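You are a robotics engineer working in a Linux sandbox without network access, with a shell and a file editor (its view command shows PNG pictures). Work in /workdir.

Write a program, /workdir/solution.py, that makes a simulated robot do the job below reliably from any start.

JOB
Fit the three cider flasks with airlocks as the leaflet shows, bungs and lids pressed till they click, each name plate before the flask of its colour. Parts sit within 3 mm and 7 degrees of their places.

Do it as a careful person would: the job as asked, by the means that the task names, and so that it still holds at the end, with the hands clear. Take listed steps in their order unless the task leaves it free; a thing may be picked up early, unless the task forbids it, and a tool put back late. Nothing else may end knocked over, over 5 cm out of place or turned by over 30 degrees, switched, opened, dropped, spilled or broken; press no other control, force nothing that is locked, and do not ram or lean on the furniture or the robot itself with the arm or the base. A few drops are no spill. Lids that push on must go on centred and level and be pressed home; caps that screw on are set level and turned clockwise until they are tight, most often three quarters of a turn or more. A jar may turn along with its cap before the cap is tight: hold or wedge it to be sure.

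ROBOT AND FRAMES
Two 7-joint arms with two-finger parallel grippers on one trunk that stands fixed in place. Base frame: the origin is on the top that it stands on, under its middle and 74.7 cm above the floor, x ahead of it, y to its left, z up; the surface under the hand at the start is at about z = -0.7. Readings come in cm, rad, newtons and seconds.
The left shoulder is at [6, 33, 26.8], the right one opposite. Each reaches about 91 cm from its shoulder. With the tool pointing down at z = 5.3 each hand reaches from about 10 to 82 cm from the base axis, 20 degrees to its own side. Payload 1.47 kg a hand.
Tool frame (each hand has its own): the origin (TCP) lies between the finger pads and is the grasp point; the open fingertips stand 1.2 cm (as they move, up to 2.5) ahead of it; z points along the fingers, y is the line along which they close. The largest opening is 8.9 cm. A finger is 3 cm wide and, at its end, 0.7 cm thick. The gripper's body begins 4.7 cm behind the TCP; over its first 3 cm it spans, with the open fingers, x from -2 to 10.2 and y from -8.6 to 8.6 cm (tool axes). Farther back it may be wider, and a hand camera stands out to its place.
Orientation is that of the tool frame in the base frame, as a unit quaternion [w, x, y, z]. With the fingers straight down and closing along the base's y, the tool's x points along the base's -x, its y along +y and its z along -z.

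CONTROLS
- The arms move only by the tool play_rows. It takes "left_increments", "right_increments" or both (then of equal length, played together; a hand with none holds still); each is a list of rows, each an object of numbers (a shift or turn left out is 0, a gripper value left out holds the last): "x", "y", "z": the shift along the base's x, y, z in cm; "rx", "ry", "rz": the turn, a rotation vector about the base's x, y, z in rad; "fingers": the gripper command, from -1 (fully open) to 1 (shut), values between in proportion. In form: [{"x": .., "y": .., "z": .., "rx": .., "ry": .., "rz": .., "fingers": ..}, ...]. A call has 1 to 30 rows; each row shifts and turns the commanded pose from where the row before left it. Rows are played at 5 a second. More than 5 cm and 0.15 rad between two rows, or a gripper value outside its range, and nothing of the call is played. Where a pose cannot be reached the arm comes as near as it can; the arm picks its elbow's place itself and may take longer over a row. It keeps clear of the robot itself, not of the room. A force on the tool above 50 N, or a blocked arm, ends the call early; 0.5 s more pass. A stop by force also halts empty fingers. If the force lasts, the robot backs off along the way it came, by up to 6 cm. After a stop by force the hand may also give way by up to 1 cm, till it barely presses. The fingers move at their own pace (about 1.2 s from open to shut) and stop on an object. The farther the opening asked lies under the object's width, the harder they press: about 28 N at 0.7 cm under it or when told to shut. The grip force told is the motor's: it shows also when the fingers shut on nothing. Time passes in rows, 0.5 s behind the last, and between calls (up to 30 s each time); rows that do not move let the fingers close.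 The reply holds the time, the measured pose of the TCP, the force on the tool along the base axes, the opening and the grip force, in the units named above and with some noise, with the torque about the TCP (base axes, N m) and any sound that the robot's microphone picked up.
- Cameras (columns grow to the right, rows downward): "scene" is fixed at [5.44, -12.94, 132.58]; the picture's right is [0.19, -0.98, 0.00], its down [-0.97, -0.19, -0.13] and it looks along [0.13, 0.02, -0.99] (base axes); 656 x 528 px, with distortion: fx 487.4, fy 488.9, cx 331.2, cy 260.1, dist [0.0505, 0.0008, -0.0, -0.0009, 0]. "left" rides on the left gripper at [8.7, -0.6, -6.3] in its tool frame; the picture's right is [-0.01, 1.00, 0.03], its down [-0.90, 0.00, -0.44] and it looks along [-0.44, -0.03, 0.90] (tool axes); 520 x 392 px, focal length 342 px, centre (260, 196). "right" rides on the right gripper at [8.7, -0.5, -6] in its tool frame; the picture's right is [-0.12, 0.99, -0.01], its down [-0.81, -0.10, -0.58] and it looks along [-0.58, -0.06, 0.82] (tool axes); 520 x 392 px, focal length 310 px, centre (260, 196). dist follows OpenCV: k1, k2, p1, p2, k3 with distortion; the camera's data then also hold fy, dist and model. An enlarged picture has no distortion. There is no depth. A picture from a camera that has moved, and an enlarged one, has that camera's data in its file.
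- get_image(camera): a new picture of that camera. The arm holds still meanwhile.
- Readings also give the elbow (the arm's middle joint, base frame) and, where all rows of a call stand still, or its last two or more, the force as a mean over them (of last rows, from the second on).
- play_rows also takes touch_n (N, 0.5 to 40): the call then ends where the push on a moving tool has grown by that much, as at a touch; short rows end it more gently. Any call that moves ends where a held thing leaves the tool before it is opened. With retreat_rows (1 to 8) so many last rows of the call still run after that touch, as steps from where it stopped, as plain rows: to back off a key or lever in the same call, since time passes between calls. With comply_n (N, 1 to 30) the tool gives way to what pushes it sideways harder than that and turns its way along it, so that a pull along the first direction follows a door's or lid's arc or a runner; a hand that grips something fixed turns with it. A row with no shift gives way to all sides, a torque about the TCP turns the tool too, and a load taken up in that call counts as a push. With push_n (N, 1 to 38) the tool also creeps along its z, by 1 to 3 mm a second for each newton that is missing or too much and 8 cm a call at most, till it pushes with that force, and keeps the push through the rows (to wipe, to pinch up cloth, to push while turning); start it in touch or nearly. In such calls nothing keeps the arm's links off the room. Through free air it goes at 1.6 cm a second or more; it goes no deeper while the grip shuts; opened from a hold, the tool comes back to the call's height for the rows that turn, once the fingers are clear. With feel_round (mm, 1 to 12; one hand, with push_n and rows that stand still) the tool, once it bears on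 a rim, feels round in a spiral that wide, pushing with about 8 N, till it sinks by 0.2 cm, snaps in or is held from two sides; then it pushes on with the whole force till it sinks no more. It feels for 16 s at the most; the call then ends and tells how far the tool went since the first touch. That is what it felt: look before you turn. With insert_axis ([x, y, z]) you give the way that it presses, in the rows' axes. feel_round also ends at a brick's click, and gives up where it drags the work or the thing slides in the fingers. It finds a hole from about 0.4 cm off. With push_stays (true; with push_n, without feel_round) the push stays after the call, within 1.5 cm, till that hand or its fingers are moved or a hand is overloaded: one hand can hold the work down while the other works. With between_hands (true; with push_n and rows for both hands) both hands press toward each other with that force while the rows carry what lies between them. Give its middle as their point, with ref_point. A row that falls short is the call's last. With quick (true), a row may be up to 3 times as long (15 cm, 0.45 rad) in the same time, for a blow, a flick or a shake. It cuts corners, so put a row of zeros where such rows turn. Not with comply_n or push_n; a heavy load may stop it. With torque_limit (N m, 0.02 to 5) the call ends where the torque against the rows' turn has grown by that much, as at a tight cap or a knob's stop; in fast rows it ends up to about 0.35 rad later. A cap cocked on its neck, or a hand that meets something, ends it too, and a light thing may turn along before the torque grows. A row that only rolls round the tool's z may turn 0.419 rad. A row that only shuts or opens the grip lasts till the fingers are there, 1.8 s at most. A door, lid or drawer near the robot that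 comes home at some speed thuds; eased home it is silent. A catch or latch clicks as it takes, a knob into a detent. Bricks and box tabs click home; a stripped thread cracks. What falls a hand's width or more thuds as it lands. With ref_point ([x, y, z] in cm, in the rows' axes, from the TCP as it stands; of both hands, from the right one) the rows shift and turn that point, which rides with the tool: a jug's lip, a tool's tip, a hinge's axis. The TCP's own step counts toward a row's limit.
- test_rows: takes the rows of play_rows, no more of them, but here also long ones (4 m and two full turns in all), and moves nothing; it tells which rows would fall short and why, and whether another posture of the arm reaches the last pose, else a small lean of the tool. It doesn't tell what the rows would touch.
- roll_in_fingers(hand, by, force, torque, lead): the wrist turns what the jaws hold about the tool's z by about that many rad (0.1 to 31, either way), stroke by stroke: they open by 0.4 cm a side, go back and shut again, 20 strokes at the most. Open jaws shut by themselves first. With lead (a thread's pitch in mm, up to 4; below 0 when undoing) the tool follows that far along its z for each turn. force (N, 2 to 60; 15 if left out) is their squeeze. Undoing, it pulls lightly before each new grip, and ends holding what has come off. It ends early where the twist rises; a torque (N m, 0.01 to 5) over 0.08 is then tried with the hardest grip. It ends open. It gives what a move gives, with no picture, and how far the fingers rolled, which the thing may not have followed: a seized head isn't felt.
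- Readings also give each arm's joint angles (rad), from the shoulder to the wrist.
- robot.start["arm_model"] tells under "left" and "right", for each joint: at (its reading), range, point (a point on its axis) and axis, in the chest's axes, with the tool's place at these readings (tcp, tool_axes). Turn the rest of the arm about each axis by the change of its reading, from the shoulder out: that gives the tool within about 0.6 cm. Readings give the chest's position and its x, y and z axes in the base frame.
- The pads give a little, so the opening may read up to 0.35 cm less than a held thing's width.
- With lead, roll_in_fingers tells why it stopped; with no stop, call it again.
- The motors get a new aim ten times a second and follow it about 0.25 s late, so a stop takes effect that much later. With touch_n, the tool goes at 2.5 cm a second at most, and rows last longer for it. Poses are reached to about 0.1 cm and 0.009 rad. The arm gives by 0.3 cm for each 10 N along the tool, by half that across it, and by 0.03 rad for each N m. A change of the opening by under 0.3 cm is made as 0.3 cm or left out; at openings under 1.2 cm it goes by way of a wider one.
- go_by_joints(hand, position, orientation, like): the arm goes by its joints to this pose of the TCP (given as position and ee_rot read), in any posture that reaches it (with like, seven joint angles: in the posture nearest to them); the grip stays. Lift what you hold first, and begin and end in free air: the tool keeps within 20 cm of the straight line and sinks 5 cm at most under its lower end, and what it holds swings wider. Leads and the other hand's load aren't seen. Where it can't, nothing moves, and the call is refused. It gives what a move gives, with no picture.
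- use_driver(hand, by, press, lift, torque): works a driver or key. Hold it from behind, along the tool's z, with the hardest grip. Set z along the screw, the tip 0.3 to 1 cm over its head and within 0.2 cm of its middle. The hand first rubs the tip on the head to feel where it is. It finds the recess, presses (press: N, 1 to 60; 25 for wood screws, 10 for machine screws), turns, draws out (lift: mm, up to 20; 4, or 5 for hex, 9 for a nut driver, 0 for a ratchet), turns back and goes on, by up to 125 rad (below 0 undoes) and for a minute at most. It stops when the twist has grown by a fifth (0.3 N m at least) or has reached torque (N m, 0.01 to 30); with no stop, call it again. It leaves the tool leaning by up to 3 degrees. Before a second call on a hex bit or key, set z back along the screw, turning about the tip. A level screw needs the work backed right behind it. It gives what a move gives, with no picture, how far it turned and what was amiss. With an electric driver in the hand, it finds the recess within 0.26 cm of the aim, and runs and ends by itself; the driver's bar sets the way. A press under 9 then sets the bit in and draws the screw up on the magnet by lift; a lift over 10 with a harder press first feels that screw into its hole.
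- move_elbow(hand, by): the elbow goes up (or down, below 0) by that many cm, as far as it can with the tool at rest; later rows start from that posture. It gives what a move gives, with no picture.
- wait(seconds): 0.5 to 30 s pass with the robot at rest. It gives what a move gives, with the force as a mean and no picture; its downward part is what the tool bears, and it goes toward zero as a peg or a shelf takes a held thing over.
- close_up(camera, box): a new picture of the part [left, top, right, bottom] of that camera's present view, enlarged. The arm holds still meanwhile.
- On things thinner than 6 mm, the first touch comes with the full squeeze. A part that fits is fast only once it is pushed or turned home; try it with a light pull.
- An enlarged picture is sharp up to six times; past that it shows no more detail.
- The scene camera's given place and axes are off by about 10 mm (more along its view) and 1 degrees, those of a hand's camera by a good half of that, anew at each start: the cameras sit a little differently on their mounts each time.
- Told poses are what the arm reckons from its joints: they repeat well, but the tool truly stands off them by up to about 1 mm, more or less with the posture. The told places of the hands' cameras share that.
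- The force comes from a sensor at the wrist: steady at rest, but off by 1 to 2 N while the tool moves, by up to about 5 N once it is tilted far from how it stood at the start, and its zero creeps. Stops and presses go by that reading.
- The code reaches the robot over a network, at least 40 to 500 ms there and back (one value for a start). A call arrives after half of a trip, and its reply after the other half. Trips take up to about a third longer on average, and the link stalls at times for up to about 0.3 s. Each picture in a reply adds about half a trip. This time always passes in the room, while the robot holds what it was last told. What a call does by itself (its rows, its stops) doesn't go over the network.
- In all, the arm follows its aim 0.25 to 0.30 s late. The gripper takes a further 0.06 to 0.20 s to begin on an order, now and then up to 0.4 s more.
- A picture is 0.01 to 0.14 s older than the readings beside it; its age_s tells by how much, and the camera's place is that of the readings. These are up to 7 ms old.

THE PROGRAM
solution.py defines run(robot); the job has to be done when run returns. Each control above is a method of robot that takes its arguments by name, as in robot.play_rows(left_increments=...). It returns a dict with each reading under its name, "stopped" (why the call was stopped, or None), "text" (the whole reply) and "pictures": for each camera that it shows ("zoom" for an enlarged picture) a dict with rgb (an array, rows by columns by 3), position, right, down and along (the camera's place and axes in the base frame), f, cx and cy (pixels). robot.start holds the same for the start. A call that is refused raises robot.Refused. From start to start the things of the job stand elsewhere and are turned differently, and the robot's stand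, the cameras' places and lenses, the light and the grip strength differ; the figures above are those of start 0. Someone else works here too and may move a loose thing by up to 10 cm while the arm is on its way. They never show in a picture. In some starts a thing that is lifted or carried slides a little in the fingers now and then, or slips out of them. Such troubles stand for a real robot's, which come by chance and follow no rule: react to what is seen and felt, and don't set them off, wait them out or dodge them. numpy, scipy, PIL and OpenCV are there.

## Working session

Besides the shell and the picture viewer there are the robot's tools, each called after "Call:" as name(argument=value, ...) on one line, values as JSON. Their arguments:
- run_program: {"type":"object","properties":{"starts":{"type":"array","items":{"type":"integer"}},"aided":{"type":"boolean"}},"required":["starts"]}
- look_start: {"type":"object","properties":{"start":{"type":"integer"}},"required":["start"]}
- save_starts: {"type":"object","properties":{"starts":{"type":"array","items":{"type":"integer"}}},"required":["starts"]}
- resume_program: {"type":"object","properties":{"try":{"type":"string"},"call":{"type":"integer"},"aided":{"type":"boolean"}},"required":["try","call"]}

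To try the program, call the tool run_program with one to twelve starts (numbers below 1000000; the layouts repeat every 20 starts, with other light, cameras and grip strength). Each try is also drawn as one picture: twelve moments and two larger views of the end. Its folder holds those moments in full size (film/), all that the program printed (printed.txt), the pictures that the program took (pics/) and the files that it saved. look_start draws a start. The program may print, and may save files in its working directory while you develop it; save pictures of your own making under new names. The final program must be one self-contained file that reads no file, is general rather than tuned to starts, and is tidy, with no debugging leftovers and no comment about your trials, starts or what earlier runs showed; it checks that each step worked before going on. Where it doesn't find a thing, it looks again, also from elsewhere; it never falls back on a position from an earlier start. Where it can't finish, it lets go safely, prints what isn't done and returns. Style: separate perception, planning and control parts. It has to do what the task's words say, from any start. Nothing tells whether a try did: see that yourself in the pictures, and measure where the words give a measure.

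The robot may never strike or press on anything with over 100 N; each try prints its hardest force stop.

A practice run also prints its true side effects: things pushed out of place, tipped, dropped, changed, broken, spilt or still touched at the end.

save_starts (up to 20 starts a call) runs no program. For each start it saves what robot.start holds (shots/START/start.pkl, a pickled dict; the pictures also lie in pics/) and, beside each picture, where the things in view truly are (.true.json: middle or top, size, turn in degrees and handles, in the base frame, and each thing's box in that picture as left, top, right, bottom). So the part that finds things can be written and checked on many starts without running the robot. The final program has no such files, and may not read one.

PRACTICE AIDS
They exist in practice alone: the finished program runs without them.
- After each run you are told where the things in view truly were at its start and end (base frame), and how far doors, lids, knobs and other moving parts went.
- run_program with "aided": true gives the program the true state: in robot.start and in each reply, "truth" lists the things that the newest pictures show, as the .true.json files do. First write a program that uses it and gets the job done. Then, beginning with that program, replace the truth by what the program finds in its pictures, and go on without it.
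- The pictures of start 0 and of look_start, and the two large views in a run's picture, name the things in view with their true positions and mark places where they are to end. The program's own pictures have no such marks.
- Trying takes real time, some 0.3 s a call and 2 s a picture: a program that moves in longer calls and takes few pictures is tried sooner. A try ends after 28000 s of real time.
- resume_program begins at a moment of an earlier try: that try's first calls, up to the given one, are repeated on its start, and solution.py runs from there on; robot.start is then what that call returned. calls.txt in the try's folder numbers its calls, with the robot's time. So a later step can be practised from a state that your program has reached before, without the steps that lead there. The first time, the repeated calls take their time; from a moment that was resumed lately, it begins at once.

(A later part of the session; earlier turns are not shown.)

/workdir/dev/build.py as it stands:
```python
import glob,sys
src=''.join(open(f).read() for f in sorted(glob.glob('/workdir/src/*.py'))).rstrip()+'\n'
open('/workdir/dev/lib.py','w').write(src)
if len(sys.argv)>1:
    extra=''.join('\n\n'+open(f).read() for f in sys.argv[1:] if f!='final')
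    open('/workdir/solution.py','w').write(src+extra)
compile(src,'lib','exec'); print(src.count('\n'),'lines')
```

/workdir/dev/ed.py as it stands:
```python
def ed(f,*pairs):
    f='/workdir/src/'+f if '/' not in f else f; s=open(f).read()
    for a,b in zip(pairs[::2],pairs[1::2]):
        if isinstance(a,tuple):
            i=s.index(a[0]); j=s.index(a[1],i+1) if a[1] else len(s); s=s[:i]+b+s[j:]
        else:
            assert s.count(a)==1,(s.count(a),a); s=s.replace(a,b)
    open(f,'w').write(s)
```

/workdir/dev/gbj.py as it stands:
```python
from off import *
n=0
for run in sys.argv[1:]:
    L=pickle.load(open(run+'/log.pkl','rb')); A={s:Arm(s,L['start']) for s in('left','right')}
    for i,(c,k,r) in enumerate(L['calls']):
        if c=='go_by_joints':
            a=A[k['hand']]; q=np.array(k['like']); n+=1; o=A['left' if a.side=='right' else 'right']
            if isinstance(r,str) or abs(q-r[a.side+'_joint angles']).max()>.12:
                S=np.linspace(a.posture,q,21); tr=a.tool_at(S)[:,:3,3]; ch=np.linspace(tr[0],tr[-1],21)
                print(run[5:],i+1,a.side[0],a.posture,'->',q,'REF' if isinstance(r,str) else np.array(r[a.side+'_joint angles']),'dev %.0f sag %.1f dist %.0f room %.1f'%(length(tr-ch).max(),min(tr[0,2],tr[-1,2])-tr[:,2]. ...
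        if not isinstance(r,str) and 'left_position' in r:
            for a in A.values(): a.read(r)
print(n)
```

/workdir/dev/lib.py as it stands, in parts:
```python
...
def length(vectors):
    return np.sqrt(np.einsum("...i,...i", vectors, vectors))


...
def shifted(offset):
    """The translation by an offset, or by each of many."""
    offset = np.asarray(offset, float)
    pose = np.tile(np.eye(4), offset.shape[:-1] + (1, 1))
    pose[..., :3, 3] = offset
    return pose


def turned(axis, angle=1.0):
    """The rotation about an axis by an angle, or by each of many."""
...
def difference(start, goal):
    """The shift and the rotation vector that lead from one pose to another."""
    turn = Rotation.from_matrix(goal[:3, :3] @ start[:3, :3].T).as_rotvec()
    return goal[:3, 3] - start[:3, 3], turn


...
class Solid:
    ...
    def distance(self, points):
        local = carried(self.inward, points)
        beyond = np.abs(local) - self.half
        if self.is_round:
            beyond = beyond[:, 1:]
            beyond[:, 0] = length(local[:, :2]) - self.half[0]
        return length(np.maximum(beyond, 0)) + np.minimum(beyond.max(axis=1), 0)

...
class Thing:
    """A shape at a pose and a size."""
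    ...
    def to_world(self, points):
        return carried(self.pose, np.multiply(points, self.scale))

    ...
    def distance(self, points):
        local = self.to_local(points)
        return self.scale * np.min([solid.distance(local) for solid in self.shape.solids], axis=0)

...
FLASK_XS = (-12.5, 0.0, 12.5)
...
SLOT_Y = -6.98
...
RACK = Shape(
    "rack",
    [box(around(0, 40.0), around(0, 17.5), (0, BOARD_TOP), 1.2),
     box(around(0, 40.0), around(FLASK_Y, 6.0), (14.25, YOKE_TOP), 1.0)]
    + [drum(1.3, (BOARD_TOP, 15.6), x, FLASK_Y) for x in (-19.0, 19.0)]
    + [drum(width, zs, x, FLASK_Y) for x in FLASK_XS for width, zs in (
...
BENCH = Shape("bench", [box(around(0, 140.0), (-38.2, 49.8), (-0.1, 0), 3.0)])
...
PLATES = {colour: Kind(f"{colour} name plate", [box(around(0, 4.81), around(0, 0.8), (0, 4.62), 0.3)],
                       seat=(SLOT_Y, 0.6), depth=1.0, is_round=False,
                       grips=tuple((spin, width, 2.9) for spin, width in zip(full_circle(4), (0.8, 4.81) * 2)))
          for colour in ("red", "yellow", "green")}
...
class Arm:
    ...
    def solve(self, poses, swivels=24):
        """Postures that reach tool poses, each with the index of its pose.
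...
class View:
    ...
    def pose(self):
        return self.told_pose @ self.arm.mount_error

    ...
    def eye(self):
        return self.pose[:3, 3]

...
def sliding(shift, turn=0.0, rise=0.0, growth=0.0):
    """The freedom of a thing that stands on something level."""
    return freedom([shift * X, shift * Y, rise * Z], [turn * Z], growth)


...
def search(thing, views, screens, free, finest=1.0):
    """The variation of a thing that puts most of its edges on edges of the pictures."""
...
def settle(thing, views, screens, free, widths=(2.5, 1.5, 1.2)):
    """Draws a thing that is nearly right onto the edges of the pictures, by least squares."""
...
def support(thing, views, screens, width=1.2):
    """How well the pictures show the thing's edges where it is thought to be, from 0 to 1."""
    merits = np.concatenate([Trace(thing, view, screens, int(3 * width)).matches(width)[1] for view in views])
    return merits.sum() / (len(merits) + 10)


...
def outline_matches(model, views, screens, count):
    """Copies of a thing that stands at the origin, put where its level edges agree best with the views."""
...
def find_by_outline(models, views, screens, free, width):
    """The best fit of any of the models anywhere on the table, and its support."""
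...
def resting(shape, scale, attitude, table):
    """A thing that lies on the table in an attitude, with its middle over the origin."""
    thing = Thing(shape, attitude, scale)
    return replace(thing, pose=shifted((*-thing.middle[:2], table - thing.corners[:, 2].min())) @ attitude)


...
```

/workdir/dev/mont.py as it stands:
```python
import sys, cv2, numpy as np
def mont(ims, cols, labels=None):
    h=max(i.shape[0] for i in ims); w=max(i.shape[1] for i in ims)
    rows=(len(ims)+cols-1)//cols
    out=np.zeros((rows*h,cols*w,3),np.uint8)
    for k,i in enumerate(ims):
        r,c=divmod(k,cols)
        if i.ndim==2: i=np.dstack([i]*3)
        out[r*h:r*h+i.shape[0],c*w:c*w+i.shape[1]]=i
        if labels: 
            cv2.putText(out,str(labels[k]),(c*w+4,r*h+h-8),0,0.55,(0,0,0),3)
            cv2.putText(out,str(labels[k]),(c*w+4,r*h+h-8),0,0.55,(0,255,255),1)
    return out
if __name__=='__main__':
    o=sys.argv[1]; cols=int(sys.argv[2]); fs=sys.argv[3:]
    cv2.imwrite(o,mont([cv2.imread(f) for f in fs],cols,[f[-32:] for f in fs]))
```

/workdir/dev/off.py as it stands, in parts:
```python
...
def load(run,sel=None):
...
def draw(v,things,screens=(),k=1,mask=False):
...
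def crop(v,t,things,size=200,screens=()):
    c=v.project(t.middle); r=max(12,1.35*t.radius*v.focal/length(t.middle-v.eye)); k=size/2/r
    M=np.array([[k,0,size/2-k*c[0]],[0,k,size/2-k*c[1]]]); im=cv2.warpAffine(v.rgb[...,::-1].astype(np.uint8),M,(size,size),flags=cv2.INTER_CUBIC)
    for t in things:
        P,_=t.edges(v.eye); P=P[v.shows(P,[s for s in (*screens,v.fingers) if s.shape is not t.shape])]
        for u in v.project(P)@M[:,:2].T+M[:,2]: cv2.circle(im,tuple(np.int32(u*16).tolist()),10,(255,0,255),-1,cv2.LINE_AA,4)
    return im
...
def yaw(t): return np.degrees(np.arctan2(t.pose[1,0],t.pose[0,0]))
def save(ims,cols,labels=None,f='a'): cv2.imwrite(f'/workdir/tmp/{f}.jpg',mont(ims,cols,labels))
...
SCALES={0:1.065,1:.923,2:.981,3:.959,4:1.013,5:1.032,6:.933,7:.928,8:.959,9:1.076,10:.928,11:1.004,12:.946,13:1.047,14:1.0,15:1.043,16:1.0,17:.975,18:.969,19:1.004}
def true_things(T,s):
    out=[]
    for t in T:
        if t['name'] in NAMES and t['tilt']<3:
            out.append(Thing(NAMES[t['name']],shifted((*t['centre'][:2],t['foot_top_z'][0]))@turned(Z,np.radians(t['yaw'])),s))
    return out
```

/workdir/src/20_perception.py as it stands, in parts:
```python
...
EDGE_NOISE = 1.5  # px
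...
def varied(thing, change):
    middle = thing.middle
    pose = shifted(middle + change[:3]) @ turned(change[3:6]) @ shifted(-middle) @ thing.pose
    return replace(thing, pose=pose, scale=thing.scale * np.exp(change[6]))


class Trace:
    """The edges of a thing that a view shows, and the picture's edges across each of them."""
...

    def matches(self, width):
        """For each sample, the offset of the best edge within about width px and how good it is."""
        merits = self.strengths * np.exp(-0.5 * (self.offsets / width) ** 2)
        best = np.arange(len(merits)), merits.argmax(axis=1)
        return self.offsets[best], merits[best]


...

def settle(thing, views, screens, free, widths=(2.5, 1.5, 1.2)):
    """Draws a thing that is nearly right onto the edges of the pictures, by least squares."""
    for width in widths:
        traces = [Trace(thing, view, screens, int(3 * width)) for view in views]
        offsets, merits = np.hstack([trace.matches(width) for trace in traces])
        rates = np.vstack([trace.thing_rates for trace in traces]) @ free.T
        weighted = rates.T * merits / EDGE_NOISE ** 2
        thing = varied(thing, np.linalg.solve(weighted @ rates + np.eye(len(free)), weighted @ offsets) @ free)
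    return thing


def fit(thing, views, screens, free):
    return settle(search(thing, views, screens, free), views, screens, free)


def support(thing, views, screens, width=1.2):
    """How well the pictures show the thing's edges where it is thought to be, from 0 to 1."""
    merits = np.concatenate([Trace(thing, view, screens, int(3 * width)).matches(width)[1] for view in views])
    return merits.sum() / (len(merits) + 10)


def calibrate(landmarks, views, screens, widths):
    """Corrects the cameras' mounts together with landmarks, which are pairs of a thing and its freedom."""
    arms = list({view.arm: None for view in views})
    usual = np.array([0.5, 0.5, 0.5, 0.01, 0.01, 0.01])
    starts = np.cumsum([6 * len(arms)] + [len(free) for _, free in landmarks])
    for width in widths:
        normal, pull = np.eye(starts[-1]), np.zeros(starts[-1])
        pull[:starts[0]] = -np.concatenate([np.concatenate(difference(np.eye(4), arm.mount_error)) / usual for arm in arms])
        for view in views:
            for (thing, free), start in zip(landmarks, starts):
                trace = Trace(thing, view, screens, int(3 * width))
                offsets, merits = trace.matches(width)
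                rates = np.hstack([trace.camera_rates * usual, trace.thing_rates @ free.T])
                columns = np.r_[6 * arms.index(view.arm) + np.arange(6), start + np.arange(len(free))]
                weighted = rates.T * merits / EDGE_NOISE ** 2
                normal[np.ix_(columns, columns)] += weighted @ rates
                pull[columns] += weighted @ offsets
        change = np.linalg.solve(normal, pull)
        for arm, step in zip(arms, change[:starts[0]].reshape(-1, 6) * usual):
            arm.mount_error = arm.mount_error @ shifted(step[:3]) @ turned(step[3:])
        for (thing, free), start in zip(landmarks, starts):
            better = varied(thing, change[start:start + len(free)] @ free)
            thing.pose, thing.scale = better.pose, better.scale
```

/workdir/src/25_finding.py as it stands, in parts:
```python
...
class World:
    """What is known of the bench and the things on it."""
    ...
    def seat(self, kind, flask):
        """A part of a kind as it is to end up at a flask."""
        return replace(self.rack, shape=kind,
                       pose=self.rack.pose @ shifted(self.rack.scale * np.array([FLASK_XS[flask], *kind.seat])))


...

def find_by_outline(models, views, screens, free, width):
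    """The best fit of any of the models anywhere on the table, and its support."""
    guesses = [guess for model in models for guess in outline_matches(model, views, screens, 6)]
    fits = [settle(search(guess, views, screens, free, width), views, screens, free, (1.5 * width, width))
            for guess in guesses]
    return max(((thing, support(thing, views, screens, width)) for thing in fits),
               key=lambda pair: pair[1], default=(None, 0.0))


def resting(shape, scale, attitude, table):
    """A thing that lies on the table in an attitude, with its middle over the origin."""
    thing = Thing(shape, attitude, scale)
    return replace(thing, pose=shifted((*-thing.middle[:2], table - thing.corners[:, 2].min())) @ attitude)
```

Call:
run_program(starts=[72,73,94,75,76,77,78,79], aided=true)

```text
start 72: the program ran to its end; ended at 66 s after 33 calls; force stops 0; side effects: none; picture: runs/014_start72/film.png
truly, at the start (base frame, cm): airlock cup middle [41.4, -7.6, 3.3], turned 140.0 degrees; airlock bell middle [25.7, 24.8, 1.3], turned 147.0 degrees; red name plate middle [28.7, -59.4, 2.4], turned 147.0 degrees; airlock cup middle [49.8, -7.6, 3.3], turned 55.0 degrees; airlock bell middle [12.3, 2.2, 1.3], turned 76.0 degrees; yellow name plate middle [22.5, -55.4, 2.4], turned -33.0 degrees; airlock cup middle [32.6, 17.1, 3.3], turned -34.0 degrees; airlock bell middle [46.3, -37.0, 1.3], turned -133.0 degrees; green name plate middle [16.3, -51.4, 2.4], turned -33.0 degrees; rubber bung middle [55.2, -8.4, 1.0], turned -17.0 degrees; airlock lid middle [45.8, 11.1, 0.8], turned 86.0 degrees; rubber bung middle [62.4, -30.6, 1.0], turned 47.0 degrees; airlock lid middle [46.1, -52.9, 0.8], turned 116.0 degrees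; rubber bung middle [38.2, 10.5, 1.0], turned -127.0 degrees; airlock lid middle [42.1, -70.8, 0.8], turned 10.0 degrees; airlock rest middle [25.2, 7.8, 0.9], turned -62.0 degrees
truly, at the end (base frame, cm): airlock cup middle [41.4, -7.6, 3.3], turned 140.0 degrees; airlock bell middle [25.7, 24.8, 1.3], turned 147.0 degrees; red name plate middle [28.7, -59.4, 2.4], turned 147.0 degrees; airlock cup middle [49.8, -7.6, 3.3], turned 55.0 degrees; airlock bell middle [12.3, 2.2, 1.3], turned 76.0 degrees; yellow name plate middle [22.5, -55.4, 2.4], turned -33.0 degrees; airlock cup middle [32.6, 17.1, 3.3], turned -34.0 degrees; airlock bell middle [46.3, -37.0, 1.3], turned -133.0 degrees; green name plate middle [16.3, -51.4, 2.4], turned -33.0 degrees; rubber bung middle [55.2, -8.4, 1.0], turned -17.0 degrees; airlock lid middle [45.8, 11.1, 0.8], turned 86.0 degrees; rubber bung middle [62.4, -30.6, 1.0], turned 47.0 degrees; airlock lid middle [46.1, -52.9, 0.8], turned 116.0 degrees; rubber bung middle [38.2, 10.5, 1.0], turned -127.0 degrees; airlock lid middle [42.1, -70.8, 0.8], turned 10.0 degrees
0.69
[ 30.76 -25.31  -0.4 ] 0.944 0.69
  # calls 33 pics 13 sim 66 robot wall 91 own 3

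start 73: the program ran to its end; ended at 55 s after 31 calls; force stops 0; side effects: none; picture: runs/014_start73/film.png
truly, at the start (base frame, cm): airlock cup middle [36.1, 51.3, 3.8], turned 108.0 degrees; airlock bell middle [28.9, -30.7, 1.6], turned -175.0 degrees; red name plate middle [33.9, -17.9, 2.7], turned 96.0 degrees; airlock cup middle [51.7, 58.1, 3.8], turned 65.0 degrees; airlock bell middle [17.7, 68.7, 1.6], turned 80.0 degrees; yellow name plate middle [34.7, -26.1, 2.7], turned -84.0 degrees; airlock cup middle [47.7, 68.8, 3.8], turned -50.0 degrees; airlock bell middle [49.2, 26.3, 1.6], turned -25.0 degrees; green name plate middle [33.1, -9.8, 2.7], turned -84.0 degrees; rubber bung middle [49.8, 8.4, 1.3], turned -134.0 degrees; airlock lid middle [40.2, 59.0, 1.0], turned -90.0 degrees; rubber bung middle [47.6, -9.1, 1.3], turned -79.0 degrees; airlock lid middle [46.9, -23.3, 1.0], turned 109.0 degrees; rubber bung middle [41.0, 66.8, 1.3], turned 124.0 degrees; airlock lid middle [58.4, 42.6, 1.0], turned 172.0 degrees; slotted block middle [33.9, -17.9, 0.5], turned -84.0 degrees
truly, at the end (base frame, cm): airlock cup middle [36.1, 51.3, 3.8], turned 108.0 degrees; red name plate middle [33.9, -17.9, 2.7], turned 96.0 degrees; airlock cup middle [51.7, 58.1, 3.8], turned 65.0 degrees; airlock bell middle [17.7, 68.7, 1.6], turned 80.0 degrees; yellow name plate middle [34.7, -26.1, 2.7], turned -84.0 degrees; airlock cup middle [47.7, 68.8, 3.8], turned -50.0 degrees; airlock bell middle [49.2, 26.3, 1.6], turned -25.0 degrees; green name plate middle [33.1, -9.8, 2.7], turned -84.0 degrees; rubber bung middle [49.8, 8.4, 1.3], turned -134.0 degrees; airlock lid middle [40.2, 59.0, 1.0], turned -90.0 degrees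; rubber bung middle [47.6, -9.1, 1.3], turned -79.0 degrees; airlock lid middle [46.9, -23.3, 1.0], turned 109.0 degrees; rubber bung middle [41.0, 66.8, 1.3], turned 124.0 degrees; airlock lid middle [58.4, 42.6, 1.0], turned 172.0 degrees
0.62
  # joints off 15 right [-0.28 -0.01  0.08  1.22 -0.    1.83  1.14] [-0.16 -0.   -0.04  1.22 -0.    1.83  1.13] None
[31.04 23.1  -0.7 ] 1.055 0.68
  # joints off 29 right [-0.57  0.06  0.13  1.15 -0.01  1.58 -0.15] [-0.69  0.08  0.26  1.14 -0.03  1.59 -0.14] None
  # calls 31 pics 12 sim 55 robot wall 71 own 3

start 94: the program ran to its end; ended at 55 s after 29 calls; force stops 0; side effects: none; picture: runs/014_start94/film.png
truly, at the start (base frame, cm): 
truly, at the end (base frame, cm): airlock cup middle [45.5, 8.3, 3.4], turned -72.0 degrees; airlock bell middle [39.4, 3.2, 1.3], turned 136.0 degrees; red name plate middle [45.9, -54.1, 2.4], turned -80.0 degrees; airlock bell middle [52.8, -35.3, 1.3], turned -32.0 degrees; yellow name plate middle [48.5, -69.6, 2.4], turned -80.0 degrees; airlock bell middle [50.1, -22.5, 1.3], turned 47.0 degrees; green name plate middle [47.2, -61.8, 2.4], turned 100.0 degrees; rubber bung middle [32.3, -62.4, 1.0], turned -3.0 degrees; rubber bung middle [65.4, -40.3, 1.0], turned 8.0 degrees; airlock lid middle [47.6, -0.9, 0.7], turned -128.0 degrees; rubber bung middle [10.8, -15.3, 1.0], turned -176.0 degrees; airlock lid middle [54.2, -46.4, 0.7], turned 169.0 degrees
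0.7
[ 36.71 -26.76  -0.6 ] 1.004 0.71
  # calls 29 pics 12 sim 55 robot wall 83 own 3

start 75: the program ran to its end; ended at 60 s after 31 calls; force stops 0; side effects: none; picture: runs/014_start75/film.png
truly, at the start (base frame, cm): airlock cup middle [19.2, -10.1, 3.8], turned 145.0 degrees; airlock bell middle [36.0, 8.8, 1.6], turned -92.0 degrees; red name plate middle [17.1, -46.1, 2.8], turned 120.0 degrees; airlock cup middle [35.6, 19.7, 3.8], turned -5.0 degrees; airlock bell middle [52.5, -8.9, 1.6], turned 129.0 degrees; yellow name plate middle [21.2, -53.2, 2.8], turned -58.0 degrees; airlock cup middle [14.5, 5.8, 3.8], turned -65.0 degrees; airlock bell middle [40.6, -55.6, 1.6], turned -156.0 degrees; green name plate middle [25.3, -60.2, 2.8], turned -60.0 degrees; rubber bung middle [44.3, 5.5, 1.3], turned -124.0 degrees; airlock lid middle [43.4, -3.1, 1.0], turned -157.0 degrees; rubber bung middle [44.8, -16.1, 1.3], turned 110.0 degrees; airlock lid middle [33.9, -76.3, 1.0], turned -97.0 degrees; rubber bung middle [60.0, -36.2, 1.3], turned -74.0 degrees; airlock lid middle [49.2, -27.3, 1.0], turned 152.0 degrees; leaflet middle [64.4, 15.6, 13.4], turned -82.0 degrees
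truly, at the end (base frame, cm): airlock cup middle [19.2, -10.1, 3.8], turned 145.0 degrees; airlock bell middle [36.0, 8.8, 1.6], turned -92.0 degrees; red name plate middle [17.1, -46.1, 2.8], turned 120.0 degrees; airlock cup middle [35.6, 19.7, 3.8], turned -5.0 degrees; airlock bell middle [52.5, -8.9, 1.6], turned 129.0 degrees; yellow name plate middle [21.2, -53.2, 2.8], turned -58.0 degrees; airlock cup middle [14.5, 5.8, 3.8], turned -65.0 degrees; airlock bell middle [40.6, -55.6, 1.6], turned -156.0 degrees; green name plate middle [25.3, -60.2, 2.8], turned -60.0 degrees; rubber bung middle [44.3, 5.5, 1.3], turned -124.0 degrees; airlock lid middle [43.4, -3.1, 1.0], turned -157.0 degrees; rubber bung middle [44.8, -16.1, 1.3], turned 110.0 degrees; airlock lid middle [33.9, -76.3, 1.0], turned -97.0 degrees; rubber bung middle [60.0, -36.2, 1.3], turned -74.0 degrees; airlock lid middle [49.2, -27.3, 1.0], turned 152.0 degrees
0.69
[ 32.29 -26.99  -0.31] 1.047 0.73
  # calls 31 pics 13 sim 60 robot wall 77 own 3

start 76: the program ran to its end; ended at 49 s after 29 calls; force stops 0; side effects: none; picture: runs/014_start76/film.png
truly, at the start (base frame, cm): airlock cup middle [32.1, -15.1, 3.2], turned -67.0 degrees; airlock bell middle [36.4, -70.9, 1.1], turned -3.0 degrees; red name plate middle [8.8, -77.1, 2.2], turned 82.0 degrees; airlock cup middle [28.3, -1.9, 3.2], turned 169.0 degrees; airlock bell middle [13.1, 4.3, 1.1], turned 96.0 degrees; yellow name plate middle [10.5, -61.5, 2.2], turned 84.0 degrees; airlock cup middle [6.7, 9.2, 3.2], turned -170.0 degrees; airlock bell middle [32.3, -5.4, 1.1], turned -132.0 degrees; green name plate middle [9.7, -69.3, 2.2], turned 84.0 degrees; rubber bung middle [3.8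, -60.2, 0.8], turned -51.0 degrees; airlock lid middle [42.1, 5.2, 0.5], turned -54.0 degrees; rubber bung middle [36.3, -0.5, 0.8], turned -143.0 degrees; airlock lid middle [38.4, -36.8, 0.5], turned -177.0 degrees; rubber bung middle [17.6, -63.7, 0.8], turned -102.0 degrees; airlock lid middle [31.2, -52.9, 0.5], turned -134.0 degrees; leaflet middle [58.2, -7.5, 12.4], turned -95.0 degrees
truly, at the end (base frame, cm): airlock cup middle [32.1, -15.1, 3.2], turned -67.0 degrees; airlock bell middle [36.4, -70.9, 1.1], turned -3.0 degrees; red name plate middle [8.8, -77.1, 2.2], turned 82.0 degrees; airlock cup middle [28.3, -1.9, 3.2], turned 169.0 degrees; airlock bell middle [13.1, 4.3, 1.1], turned 96.0 degrees; yellow name plate middle [10.5, -61.5, 2.2], turned 84.0 degrees; airlock cup middle [6.7, 9.2, 3.2], turned -170.0 degrees; airlock bell middle [32.3, -5.4, 1.1], turned -132.0 degrees; green name plate middle [9.7, -69.3, 2.2], turned 84.0 degrees; rubber bung middle [3.8, -60.2, 0.8], turned -51.0 degrees; airlock lid middle [42.1, 5.2, 0.5], turned -54.0 degrees; rubber bung middle [36.3, -0.5, 0.8], turned -143.0 degrees; airlock lid middle [38.4, -36.8, 0.5], turned -177.0 degrees; rubber bung middle [17.6, -63.7, 0.8], turned -102.0 degrees; airlock lid middle [31.2, -52.9, 0.5], turned -134.0 degrees
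0.53
  # refused go_by_joints it found no way there; nothing moved
go_by_joints was refused: it found no way there; nothing moved
[ 18.21 -34.63  -0.76] 1.003 0.34
  # calls 29 pics 11 sim 49 robot wall 76 own 3

start 77: the program ran to its end; ended at 77 s after 33 calls; force stops 0; side effects: none; picture: runs/014_start77/film.png
truly, at the start (base frame, cm): airlock cup middle [9.9, -9.5, 2.9], turned -121.0 degrees; airlock bell middle [61.8, -26.9, 0.9], turned 48.0 degrees; red name plate middle [33.8, -59.5, 1.9], turned -86.0 degrees; airlock cup middle [11.9, 13.2, 2.9], turned 89.0 degrees; airlock bell middle [16.3, 6.8, 0.9], turned 24.0 degrees; yellow name plate middle [34.1, -67.1, 1.9], turned -88.0 degrees; airlock cup middle [17.5, -23.7, 2.9], turned 122.0 degrees; airlock bell middle [49.9, -26.9, 0.9], turned 129.0 degrees; green name plate middle [33.5, -51.9, 1.9], turned 92.0 degrees; rubber bung middle [40.4, 7.0, 0.6], turned 19.0 degrees; airlock lid middle [45.2, -3.2, 0.3], turned 54.0 degrees; rubber bung middle [49.9, -48.8, 0.6], turned -123.0 degrees; airlock lid middle [21.2, -44.7, 0.3], turned -92.0 degrees; rubber bung middle [46.4, 17.1, 0.6], turned 149.0 degrees; airlock lid middle [62.1, -36.5, 0.3], turned 127.0 degrees; airlock rest middle [27.0, 12.6, 1.8], turned -83.0 degrees
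truly, at the end (base frame, cm): airlock cup middle [9.9, -9.5, 2.9], turned -121.0 degrees; airlock bell middle [61.8, -26.9, 0.9], turned 48.0 degrees; airlock cup middle [11.9, 13.2, 2.9], turned 89.0 degrees; airlock bell middle [16.3, 6.8, 0.9], turned 24.0 degrees; yellow name plate middle [34.1, -67.1, 1.9], turned -88.0 degrees; airlock cup middle [17.5, -23.7, 2.9], turned 122.0 degrees; airlock bell middle [49.9, -26.9, 0.9], turned 129.0 degrees; rubber bung middle [40.4, 7.0, 0.6], turned 19.0 degrees; airlock lid middle [45.2, -3.2, 0.3], turned 54.0 degrees; rubber bung middle [49.9, -48.8, 0.6], turned -123.0 degrees; rubber bung middle [46.4, 17.1, 0.6], turned 149.0 degrees; airlock lid middle [62.1, -36.5, 0.3], turned 127.0 degrees
0.53
[ 31.77 -19.95  -1.04] 0.978 0.66
  # joints off 32 right [-1.13  0.24  0.29  1.28  0.    1.15 -0.08] [-1.03  0.24  0.16  1.28  0.04  1.15 -0.1 ] None
  # calls 33 pics 13 sim 76 robot wall 91 own 3

start 78: the program ran to its end; ended at 62 s after 34 calls; force stops 0; side effects: none; picture: runs/014_start78/film.png
truly, at the start (base frame, cm): airlock cup middle [47.9, -5.1, 3.4], turned 129.0 degrees; red name plate middle [41.3, -63.6, 2.5], turned 138.0 degrees; airlock cup middle [37.8, 8.0, 3.4], turned -32.0 degrees; airlock bell middle [35.3, 21.1, 1.4], turned 87.0 degrees; yellow name plate middle [30.1, -53.5, 2.5], turned 138.0 degrees; airlock cup middle [49.1, 19.3, 3.4], turned -162.0 degrees; green name plate middle [35.7, -58.5, 2.5], turned 139.0 degrees; rubber bung middle [51.5, -29.7, 1.1], turned -31.0 degrees; airlock lid middle [43.2, 16.1, 0.8], turned 80.0 degrees; rubber bung middle [58.1, -41.7, 1.1], turned -13.0 degrees; airlock lid middle [57.1, -53.3, 0.8],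 turned -111.0 degrees; airlock lid middle [54.5, -7.9, 0.8], turned 29.0 degrees; airlock rest middle [28.9, 11.5, 1.0], turned -82.0 degrees; leaflet middle [66.1, 19.9, 12.6], turned -84.0 degrees
truly, at the end (base frame, cm): airlock cup middle [47.9, -5.1, 3.4], turned 129.0 degrees; red name plate middle [41.3, -63.6, 2.5], turned 138.0 degrees; airlock cup middle [37.8, 8.0, 3.4], turned -32.0 degrees; airlock bell middle [35.3, 21.1, 1.4], turned 87.0 degrees; airlock cup middle [49.1, 19.3, 3.4], turned -162.0 degrees; airlock bell middle [12.6, 7.6, 1.4], turned -44.0 degrees; green name plate middle [35.7, -58.5, 2.5], turned 139.0 degrees; rubber bung middle [51.5, -29.7, 1.1], turned -31.0 degrees; airlock lid middle [43.2, 16.1, 0.8], turned 80.0 degrees; rubber bung middle [58.1, -41.7, 1.1], turned -13.0 degrees; airlock lid middle [57.1, -53.3, 0.8], turned -111.0 degrees; rubber bung middle [49.7, -73.7, 1.1], turned 63.0 degrees; airlock lid middle [54.5, -7.9, 0.8], turned 29.0 degrees
0.72
[ 35.28 -22.81  -0.13] 0.965 0.71
  # calls 34 pics 14 sim 62 robot wall 93 own 3

start 79: the program ran to its end; ended at 64 s after 29 calls; force stops 0; side effects: none; picture: runs/014_start79/film.png
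truly, at the start (base frame, cm): airlock cup middle [27.3, -11.2, 3.4], turned -100.0 degrees; airlock bell middle [45.3, -9.4, 1.0], turned 172.0 degrees; red name plate middle [8.8, -66.6, 2.1], turned 73.0 degrees; airlock cup middle [12.0, -17.4, 3.1], turned 165.0 degrees; airlock bell middle [34.8, -52.7, 1.0], turned 152.0 degrees; yellow name plate middle [6.5, -74.1, 2.1], turned -107.0 degrees; airlock cup middle [46.0, -2.4, 3.1], turned -44.0 degrees; airlock bell middle [37.1, 21.3, 1.0], turned -94.0 degrees; green name plate middle [11.0, -59.1, 2.1], turned -107.0 degrees; rubber bung middle [40.4, 7.4, 0.7], turned 155.0 degrees; airlock lid middle [48.5, 5.4, 0.4], turned -23.0 degrees; rubber bung middle [40.8, -26.4, 0.7], turned -28.0 degrees; airlock lid middle [48.8, -35.1, 0.4], turned 147.0 degrees; rubber bung middle [28.1, -63.8, 0.7], turned 160.0 degrees; airlock lid middle [16.9, -74.6, 0.4], turned -32.0 degrees; airlock rest middle [31.4, 2.3, 0.6], turned -99.0 degrees
truly, at the end (base frame, cm): airlock cup middle [27.3, -11.2, 3.4], turned -100.0 degrees; airlock bell middle [45.3, -9.4, 1.0], turned 172.0 degrees; red name plate middle [8.8, -66.6, 2.1], turned 73.0 degrees; airlock cup middle [12.0, -17.4, 3.1], turned 165.0 degrees; airlock bell middle [34.8, -52.7, 1.0], turned 152.0 degrees; yellow name plate middle [6.5, -74.1, 2.1], turned -107.0 degrees; airlock cup middle [46.0, -2.4, 3.1], turned -44.0 degrees; airlock bell middle [37.1, 21.3, 1.0], turned -94.0 degrees; green name plate middle [11.0, -59.1, 2.1], turned -107.0 degrees; rubber bung middle [40.4, 7.4, 0.7], turned 155.0 degrees; airlock lid middle [48.5, 5.4, 0.4], turned -23.0 degrees; rubber bung middle [40.8, -26.4, 0.7], turned -28.0 degrees; airlock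 lid middle [48.8, -35.1, 0.4], turned 147.0 degrees; rubber bung middle [28.1, -63.8, 0.7], turned 160.0 degrees; airlock lid middle [16.9, -74.6, 0.4], turned -32.0 degrees; leaflet middle [70.0, 0.1, 12.2], turned -99.0 degrees
0.65
[ 27.23 -32.46  -0.84] 1.006 0.65
  # joints off 27 left [-0.64  0.07  0.18  1.15 -0.01  1.58 -0.2 ] [-0.82  0.07  0.37  1.16 -0.02  1.58 -0.19] None
  # calls 29 pics 12 sim 63 robot wall 80 own 3
```

```bash
cd /workdir && python dev/gbj.py runs/013_* runs/014_* | grep -v "\] \[" ; cat > tmp/t2.py <<'E'
import sys; sys.path.insert(0,'/workdir/dev')
from off import *
A,V,T=load('runs/014_start76'); fr=sliding(1.2,0.05,0.3,0.04); W=V[:2]
for g in outline_matches(resting(RACK,1,np.eye(4),-.5),W,(),6):
    f=settle(search(g,W,(),fr,3.),W,(),fr,(4.5,3)); print(g.pose[:3,3],yaw(g),f.pose[:3,3],yaw(f),f.scale,support(f,W,(),3.))
r,s=find_by_outline([resting(RACK,1,np.eye(4),-.5)],W,(),fr,3.0)
save([draw(v,[r],mask=True) for v in V[:4]],2)
r,s=find_by_outline([resting(RACK,1,np.eye(4),-.5)],V[:4],(),fr,3.0); print(r.pose[:3,3],yaw(r),s)
E
python tmp/t2.py
```

```text
013_start69 33 l [ 0.47 -0.59  0.2   0.93 -0.04  1.85  0.02] -> [ 0.93 -0.87  0.4   0.56 -0.09  1.82  0.03] REF dev 5 sag 0.0 dist 36 room 2.7
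014_start76 7 l [ 0.53 -0.39  0.76  2.16  0.    0.67  1.22] -> [ 1.81  0.31 -0.54  1.24  0.    1.55  2.13] REF dev 3 sag 0.0 dist 5 room 1.1
323
[20.  41.  -0.5] 170.0 [20.17 41.17 -0.57] 169.82370532765077 0.9401327137377777 0.427333339538158
[36.  38.  -0.5] 170.0 [36.12 38.21 -0.58] 169.535597117889 0.9489099592731794 0.4203297083504171
[41.  37.  -0.5] 170.0 [40.17 37.43 -0.57] 170.08810770900254 0.9309719880341595 0.41872757127892846
[46.  36.  -0.5] 170.0 [44.49 36.65 -0.66] 169.47259964407252 0.9482555433465295 0.4221824917509552
[51.  35.  -0.5] 170.0 [51.89 35.4  -0.6 ] 169.21184571701846 0.9183955612441276 0.40642406686764226
[ 18.  -35.   -0.5] -100.0 [ 17.81 -34.82  -0.51] -101.63225500172221 0.961849359014191 0.6170644363979642
[ 18.51 -33.89  -0.13] -101.25566245332416 0.5067092269794531
```

View /workdir/tmp/a.jpg

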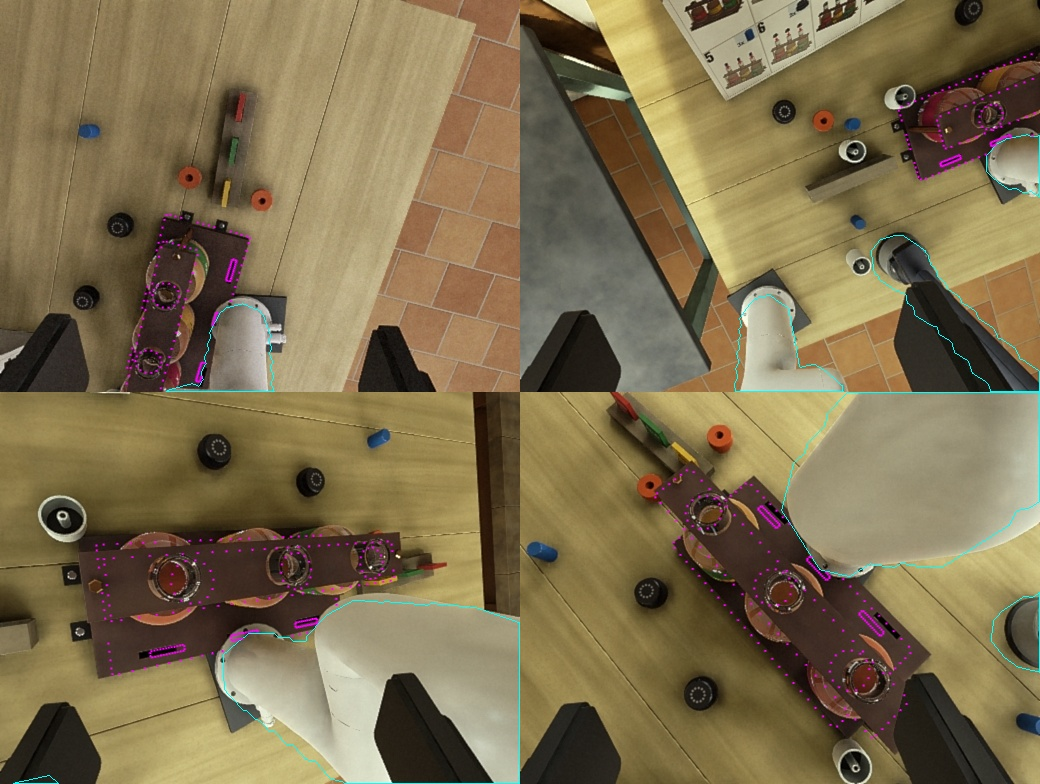

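```bash
cd /workdir && python - <<'E'
import sys; sys.path.insert(0,'dev')
from ed import ed
ed('20_perception.py',('    def matches(self, width):','def settle'),'''    def matches(self, width, change=np.zeros(7)):
        """For each sample, the offset and the merit of the best edge within about width px of where a change puts it."""
        expected = (self.thing_rates @ change)[:, None]
        merits = self.strengths * np.exp(-0.5 * ((self.offsets - expected) / width) ** 2)
        best = np.arange(len(merits)), merits.argmax(axis=1)
        return self.offsets[best], merits[best]


def best_change(thing, views, screens, free, finest):
    """The change of a thing that puts most of its edges on edges of the pictures."""
    zoom = max(view.focal / length(thing.middle - view.eye) for view in views)
    sway = zoom * (length(free[:, :3]) + 0.6 * thing.radius * length(free[:, 3:])).max()
    reach = int(np.clip(3 * sway, 5, 90))
    traces = [Trace(thing, view, screens, reach) for view in views]
    strengths = np.vstack([trace.strengths for trace in traces])
    if len(strengths) < 8:
        return np.zeros(7)
    rates = np.float32(np.vstack([trace.thing_rates for trace in traces]) @ free.T)
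    stride = 1 + len(rates) // 300
    strengths, rates = np.pad(strengths[::stride], ((0, 0), (1, 1))), rates[::stride]
    chance, count = np.random.default_rng(0), 20 * len(free) ** 2
    guesses, spread = np.zeros((1, len(free))), 1.3
    for _ in range(5):
        fresh = np.resize(guesses, (count, len(free))) + spread * chance.normal(size=(count, len(free)))
        guesses, spread = np.vstack([guesses, fresh]), spread * 0.5
        width = max(finest, 0.4 * sway * spread)
        evidence = cv2.dilate(strengths, np.ones((1, 2 * int(0.7 * width) + 1), np.uint8))
        evidence = cv2.GaussianBlur(evidence, (2 * int(2 * width) + 1, 1), 0.7 * width)
        evidence[:, [0, -1]] = 0
        columns = np.clip(np.float32(guesses) @ rates.T + reach + 1.5, 0, 2 * reach + 2).astype(np.int32)
        scores = evidence[np.arange(len(rates)), columns].mean(axis=1) * (1 - 0.01 * length(guesses) ** 2)
        guesses = guesses[np.argsort(-scores)[:count // 16]]
    return guesses[0] @ free


''',('def fit(thing','def support'),'''def fit(thing, views, screens, free, blur=1.0):
    """Searches for a thing within its freedom; with more blur, the views may disagree more."""
    rough = varied(thing, best_change(thing, views, screens, free, blur))
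    return settle(rough, views, screens, free, np.multiply((2.5, 1.5, 1.2), blur))


''',('def calibrate(',None),'''def calibrate(landmark, views, screens):
    """Corrects the cameras' mounts so that all views agree on a standing landmark, and returns it."""
    arms = list({view.arm: None for view in views})
    usual, free = np.array([0.5, 0.5, 0.5, 0.01, 0.01, 0.01]), sliding(1.2, 0.05, 0.4, 0.04)
    for leeway, width in ((1.2, 3), (0.8, 3), (0.5, 2), (0, 4), (0, 2), (0, 1.5), (0, 1.2)):
        errors = [np.concatenate(difference(np.eye(4), arm.mount_error)) / usual for arm in arms]
        pull = -np.concatenate([*errors, np.zeros(len(free))])
        normal = np.eye(len(pull))
        for view in views:
            loose = sliding(leeway, 0.02 * leeway, leeway)
            change = best_change(landmark, [view], screens, loose, 2.0) if leeway else np.zeros(7)
            trace = Trace(landmark, view, screens, int(3 * width + 40 * leeway))
            offsets, merits = trace.matches(width, change)
            rates = np.hstack([trace.camera_rates * usual, trace.thing_rates @ free.T])
            columns = np.r_[6 * arms.index(view.arm) + np.arange(6), -len(free):0]
            weighted = rates.T * merits / EDGE_NOISE ** 2
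            normal[np.ix_(columns, columns)] += weighted @ rates
            pull[columns] += weighted @ offsets
        steps = np.linalg.solve(normal, pull)
        for arm, step in zip(arms, steps[:-len(free)].reshape(-1, 6) * usual):
            arm.mount_error = arm.mount_error @ shifted(step[:3]) @ turned(step[3:])
        landmark = varied(landmark, steps[-len(free):] @ free)
    return landmark


''')
ed('25_finding.py',('def find_by_outline','def resting'),'''def best_fit(guesses, views, screens, free, blur):
    """The guess that fits the views best, and its support."""
    fits = [fit(guess, views, screens, free, blur) for guess in guesses]
    return max(((thing, support(thing, views, screens, 1.2 * blur)) for thing in fits),
               key=lambda pair: pair[1], default=(None, 0.0))


def find_rack(views, arms):
    """The rack, with the cameras calibrated on it, or None. Its bench is the top that the arms stand on."""
    for arm in arms:
        arm.mount_error = np.eye(4)
    feet = np.array([arm.shoulder * (1, 1, 0) for arm in arms])
    guesses = [guess for guess in outline_matches(resting(RACK, 1.0, np.eye(4), -0.5), views, (), 80)
               if Thing(BENCH, guess.pose).distance(feet).max() < 1.5]
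    rack, _ = best_fit(guesses[:8], views, (), sliding(1.2, 0.05, 0.3, 0.04), 2.5)
    rack = rack and calibrate(rack, views, ())
    return rack if rack and support(rack, views, ()) > 0.5 and share_shown(rack, views, ()) > 0.8 else None


''')
ed('20_perception.py','def calibrate(','''def share_shown(thing, views, screens):
    """How many whole sights of a thing the views add up to."""
    return sum(Trace(thing, view, screens, 1).share_shown for view in views)


def calibrate(''')
E
python dev/build.py; cat >> dev/off.py <<'E'
def surveys(): return sorted(glob.glob('/workdir/runs/01[234]_*'),key=lambda r:int(r.split('start')[-1])%20)
E
cat > tmp/t2.py <<'E'
import sys; sys.path.insert(0,'/workdir/dev')
from off import *
out={}
for n,run in enumerate(surveys()):
    A,V,T=load(run); t=time.time(); r0=find_rack(V[:2],list(A.values())); t1=time.time()
    s0=r0 and (round(support(r0,V[:2],()),2),round(share_shown(r0,V[:2],()),2))
    r=calibrate(r0 or find_rack(V[:4],list(A.values())),V[:10],())
    z=np.median([t['foot_top_z'][0] for t in T if 'plate' not in t['name']])
    print(n,np.array(s0),r.pose[:3,3],'dz %.2f ds %.3f sup %.2f min %.2f'%(r.pose[2,3]-z,r.scale-SCALES[n],support(r,V,()),min(support(r,[v],()) for v in V[2:9])),'%.1f %.1f'%(t1-t,time.time()-t1),'slot-base',np.array([min(length((r.to_world((x,SLOT_Y,0))-a.shoulder)[:2]) for a in A.values()) for x in FLASK_XS]))
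    out[n]=(r.pose,r.scale,{k:a.mount_error for k,a in A.items()})
    if n==16:
        p=World(r).seat(PLATES['red'],1); p2=replace(p,scale=2.2)
        W=sorted(V,key=lambda v:-share_shown(p,[v],[r])); save([crop(v,p2,[r],330) for v in W[:6]],3)
pickle.dump(out,open('data/racks.pkl','wb'))
E
python tmp/t2.py
```

```text
1069 lines
0 [0.72 1.56] [ 36.71 -22.78  -0.65] dz 0.05 ds 0.001 sup 0.74 min 0.70 2.5 0.8 slot-base [30.45 25.03 26.09]
1 [0.66 1.25] [45.43 24.69 -0.84] dz -0.04 ds 0.003 sup 0.71 min 0.66 2.4 0.8 slot-base [46.21 36.25 27.58]
2 [0.65 1.27] [ 24.5  -28.95  -0.54] dz -0.04 ds 0.002 sup 0.66 min 0.59 2.4 0.8 slot-base [19.25 12.2  15.13]
3 [0.68 1.32] [ 26.03 -32.9   -0.13] dz -0.03 ds 0.001 sup 0.72 min 0.68 2.4 0.8 slot-base [19.27 13.41 16.61]
4 [0.7  1.66] [ 33.45 -28.4   -0.42] dz 0.08 ds -0.002 sup 0.71 min 0.67 2.5 0.8 slot-base [25.98 20.83 22.64]
5 [0.64 1.07] [ 20.1  -31.66  -0.72] dz -0.02 ds -0.001 sup 0.63 min 0.53 2.5 0.9 slot-base [17.4   7.32 11.69]
6 [0.71 1.8 ] [ 35.25 -24.66  -0.33] dz -0.03 ds 0.004 sup 0.70 min 0.60 2.6 0.9 slot-base [28.63 23.98 24.59]
7 [0.66 1.84] [ 37.2  -21.17  -0.89] dz 0.01 ds 0.003 sup 0.72 min 0.66 2.7 0.9 slot-base [31.4  26.98 27.21]
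8 [0.63 1.87] [32.2   0.39 -0.31] dz -0.21 ds -0.002 sup 0.61 min 0.51 2.7 0.9 slot-base [28.68 37.63 28.82]
9 [0.61 1.55] [ 37.44 -20.32  -0.2 ] dz -0.20 ds 0.006 sup 0.66 min 0.55 2.6 0.7 slot-base [26.23 26.6  33.06]
10 [0.68 2.  ] [33.69  4.29 -0.5 ] dz -0.10 ds -0.000 sup 0.70 min 0.67 2.4 0.7 slot-base [45.23 35.55 27.4 ]
11 [0.71 1.94] [36.83 -0.1  -0.05] dz -0.05 ds 0.005 sup 0.73 min 0.66 2.3 0.7 slot-base [51.19 40.61 31.57]
12 [0.69 1.59] [ 30.76 -25.31  -0.4 ] dz 0.00 ds -0.002 sup 0.69 min 0.63 2.0 0.6 slot-base [23.78 19.36 21.5 ]
13 [0.7  1.62] [31.03 23.1  -0.72] dz -0.42 ds 0.008 sup 0.68 min 0.58 1.9 0.6 slot-base [16.94 20.55 30.09]
14 [0.7  1.62] [ 36.71 -26.76  -0.6 ] dz -0.10 ds 0.004 sup 0.71 min 0.67 1.9 0.6 slot-base [28.28 24.36 26.49]
15 [0.69 1.52] [ 32.29 -26.98  -0.31] dz -0.11 ds 0.004 sup 0.73 min 0.66 1.9 0.6 slot-base [25.19 19.7  22.  ]
16 [0.57 1.12] [ 18.07 -33.65  -0.7 ] dz -0.00 ds -0.002 sup 0.62 min 0.56 1.9 0.6 slot-base [15.    5.28 11.93]
17 [0.65 0.96] [ 31.77 -19.95  -1.04] dz -0.14 ds 0.003 sup 0.66 min 0.58 1.9 0.6 slot-base [29.36 22.45 21.1 ]
18 [0.72 1.69] [ 35.28 -22.81  -0.13] dz 0.17 ds -0.004 sup 0.71 min 0.65 1.9 0.6 slot-base [29.84 24.44 24.39]
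19 [0.67 1.42] [ 27.23 -32.46  -0.84] dz -0.04 ds 0.002 sup 0.65 min 0.56 1.9 0.6 slot-base [21.57 14.4  16.3 ]
```

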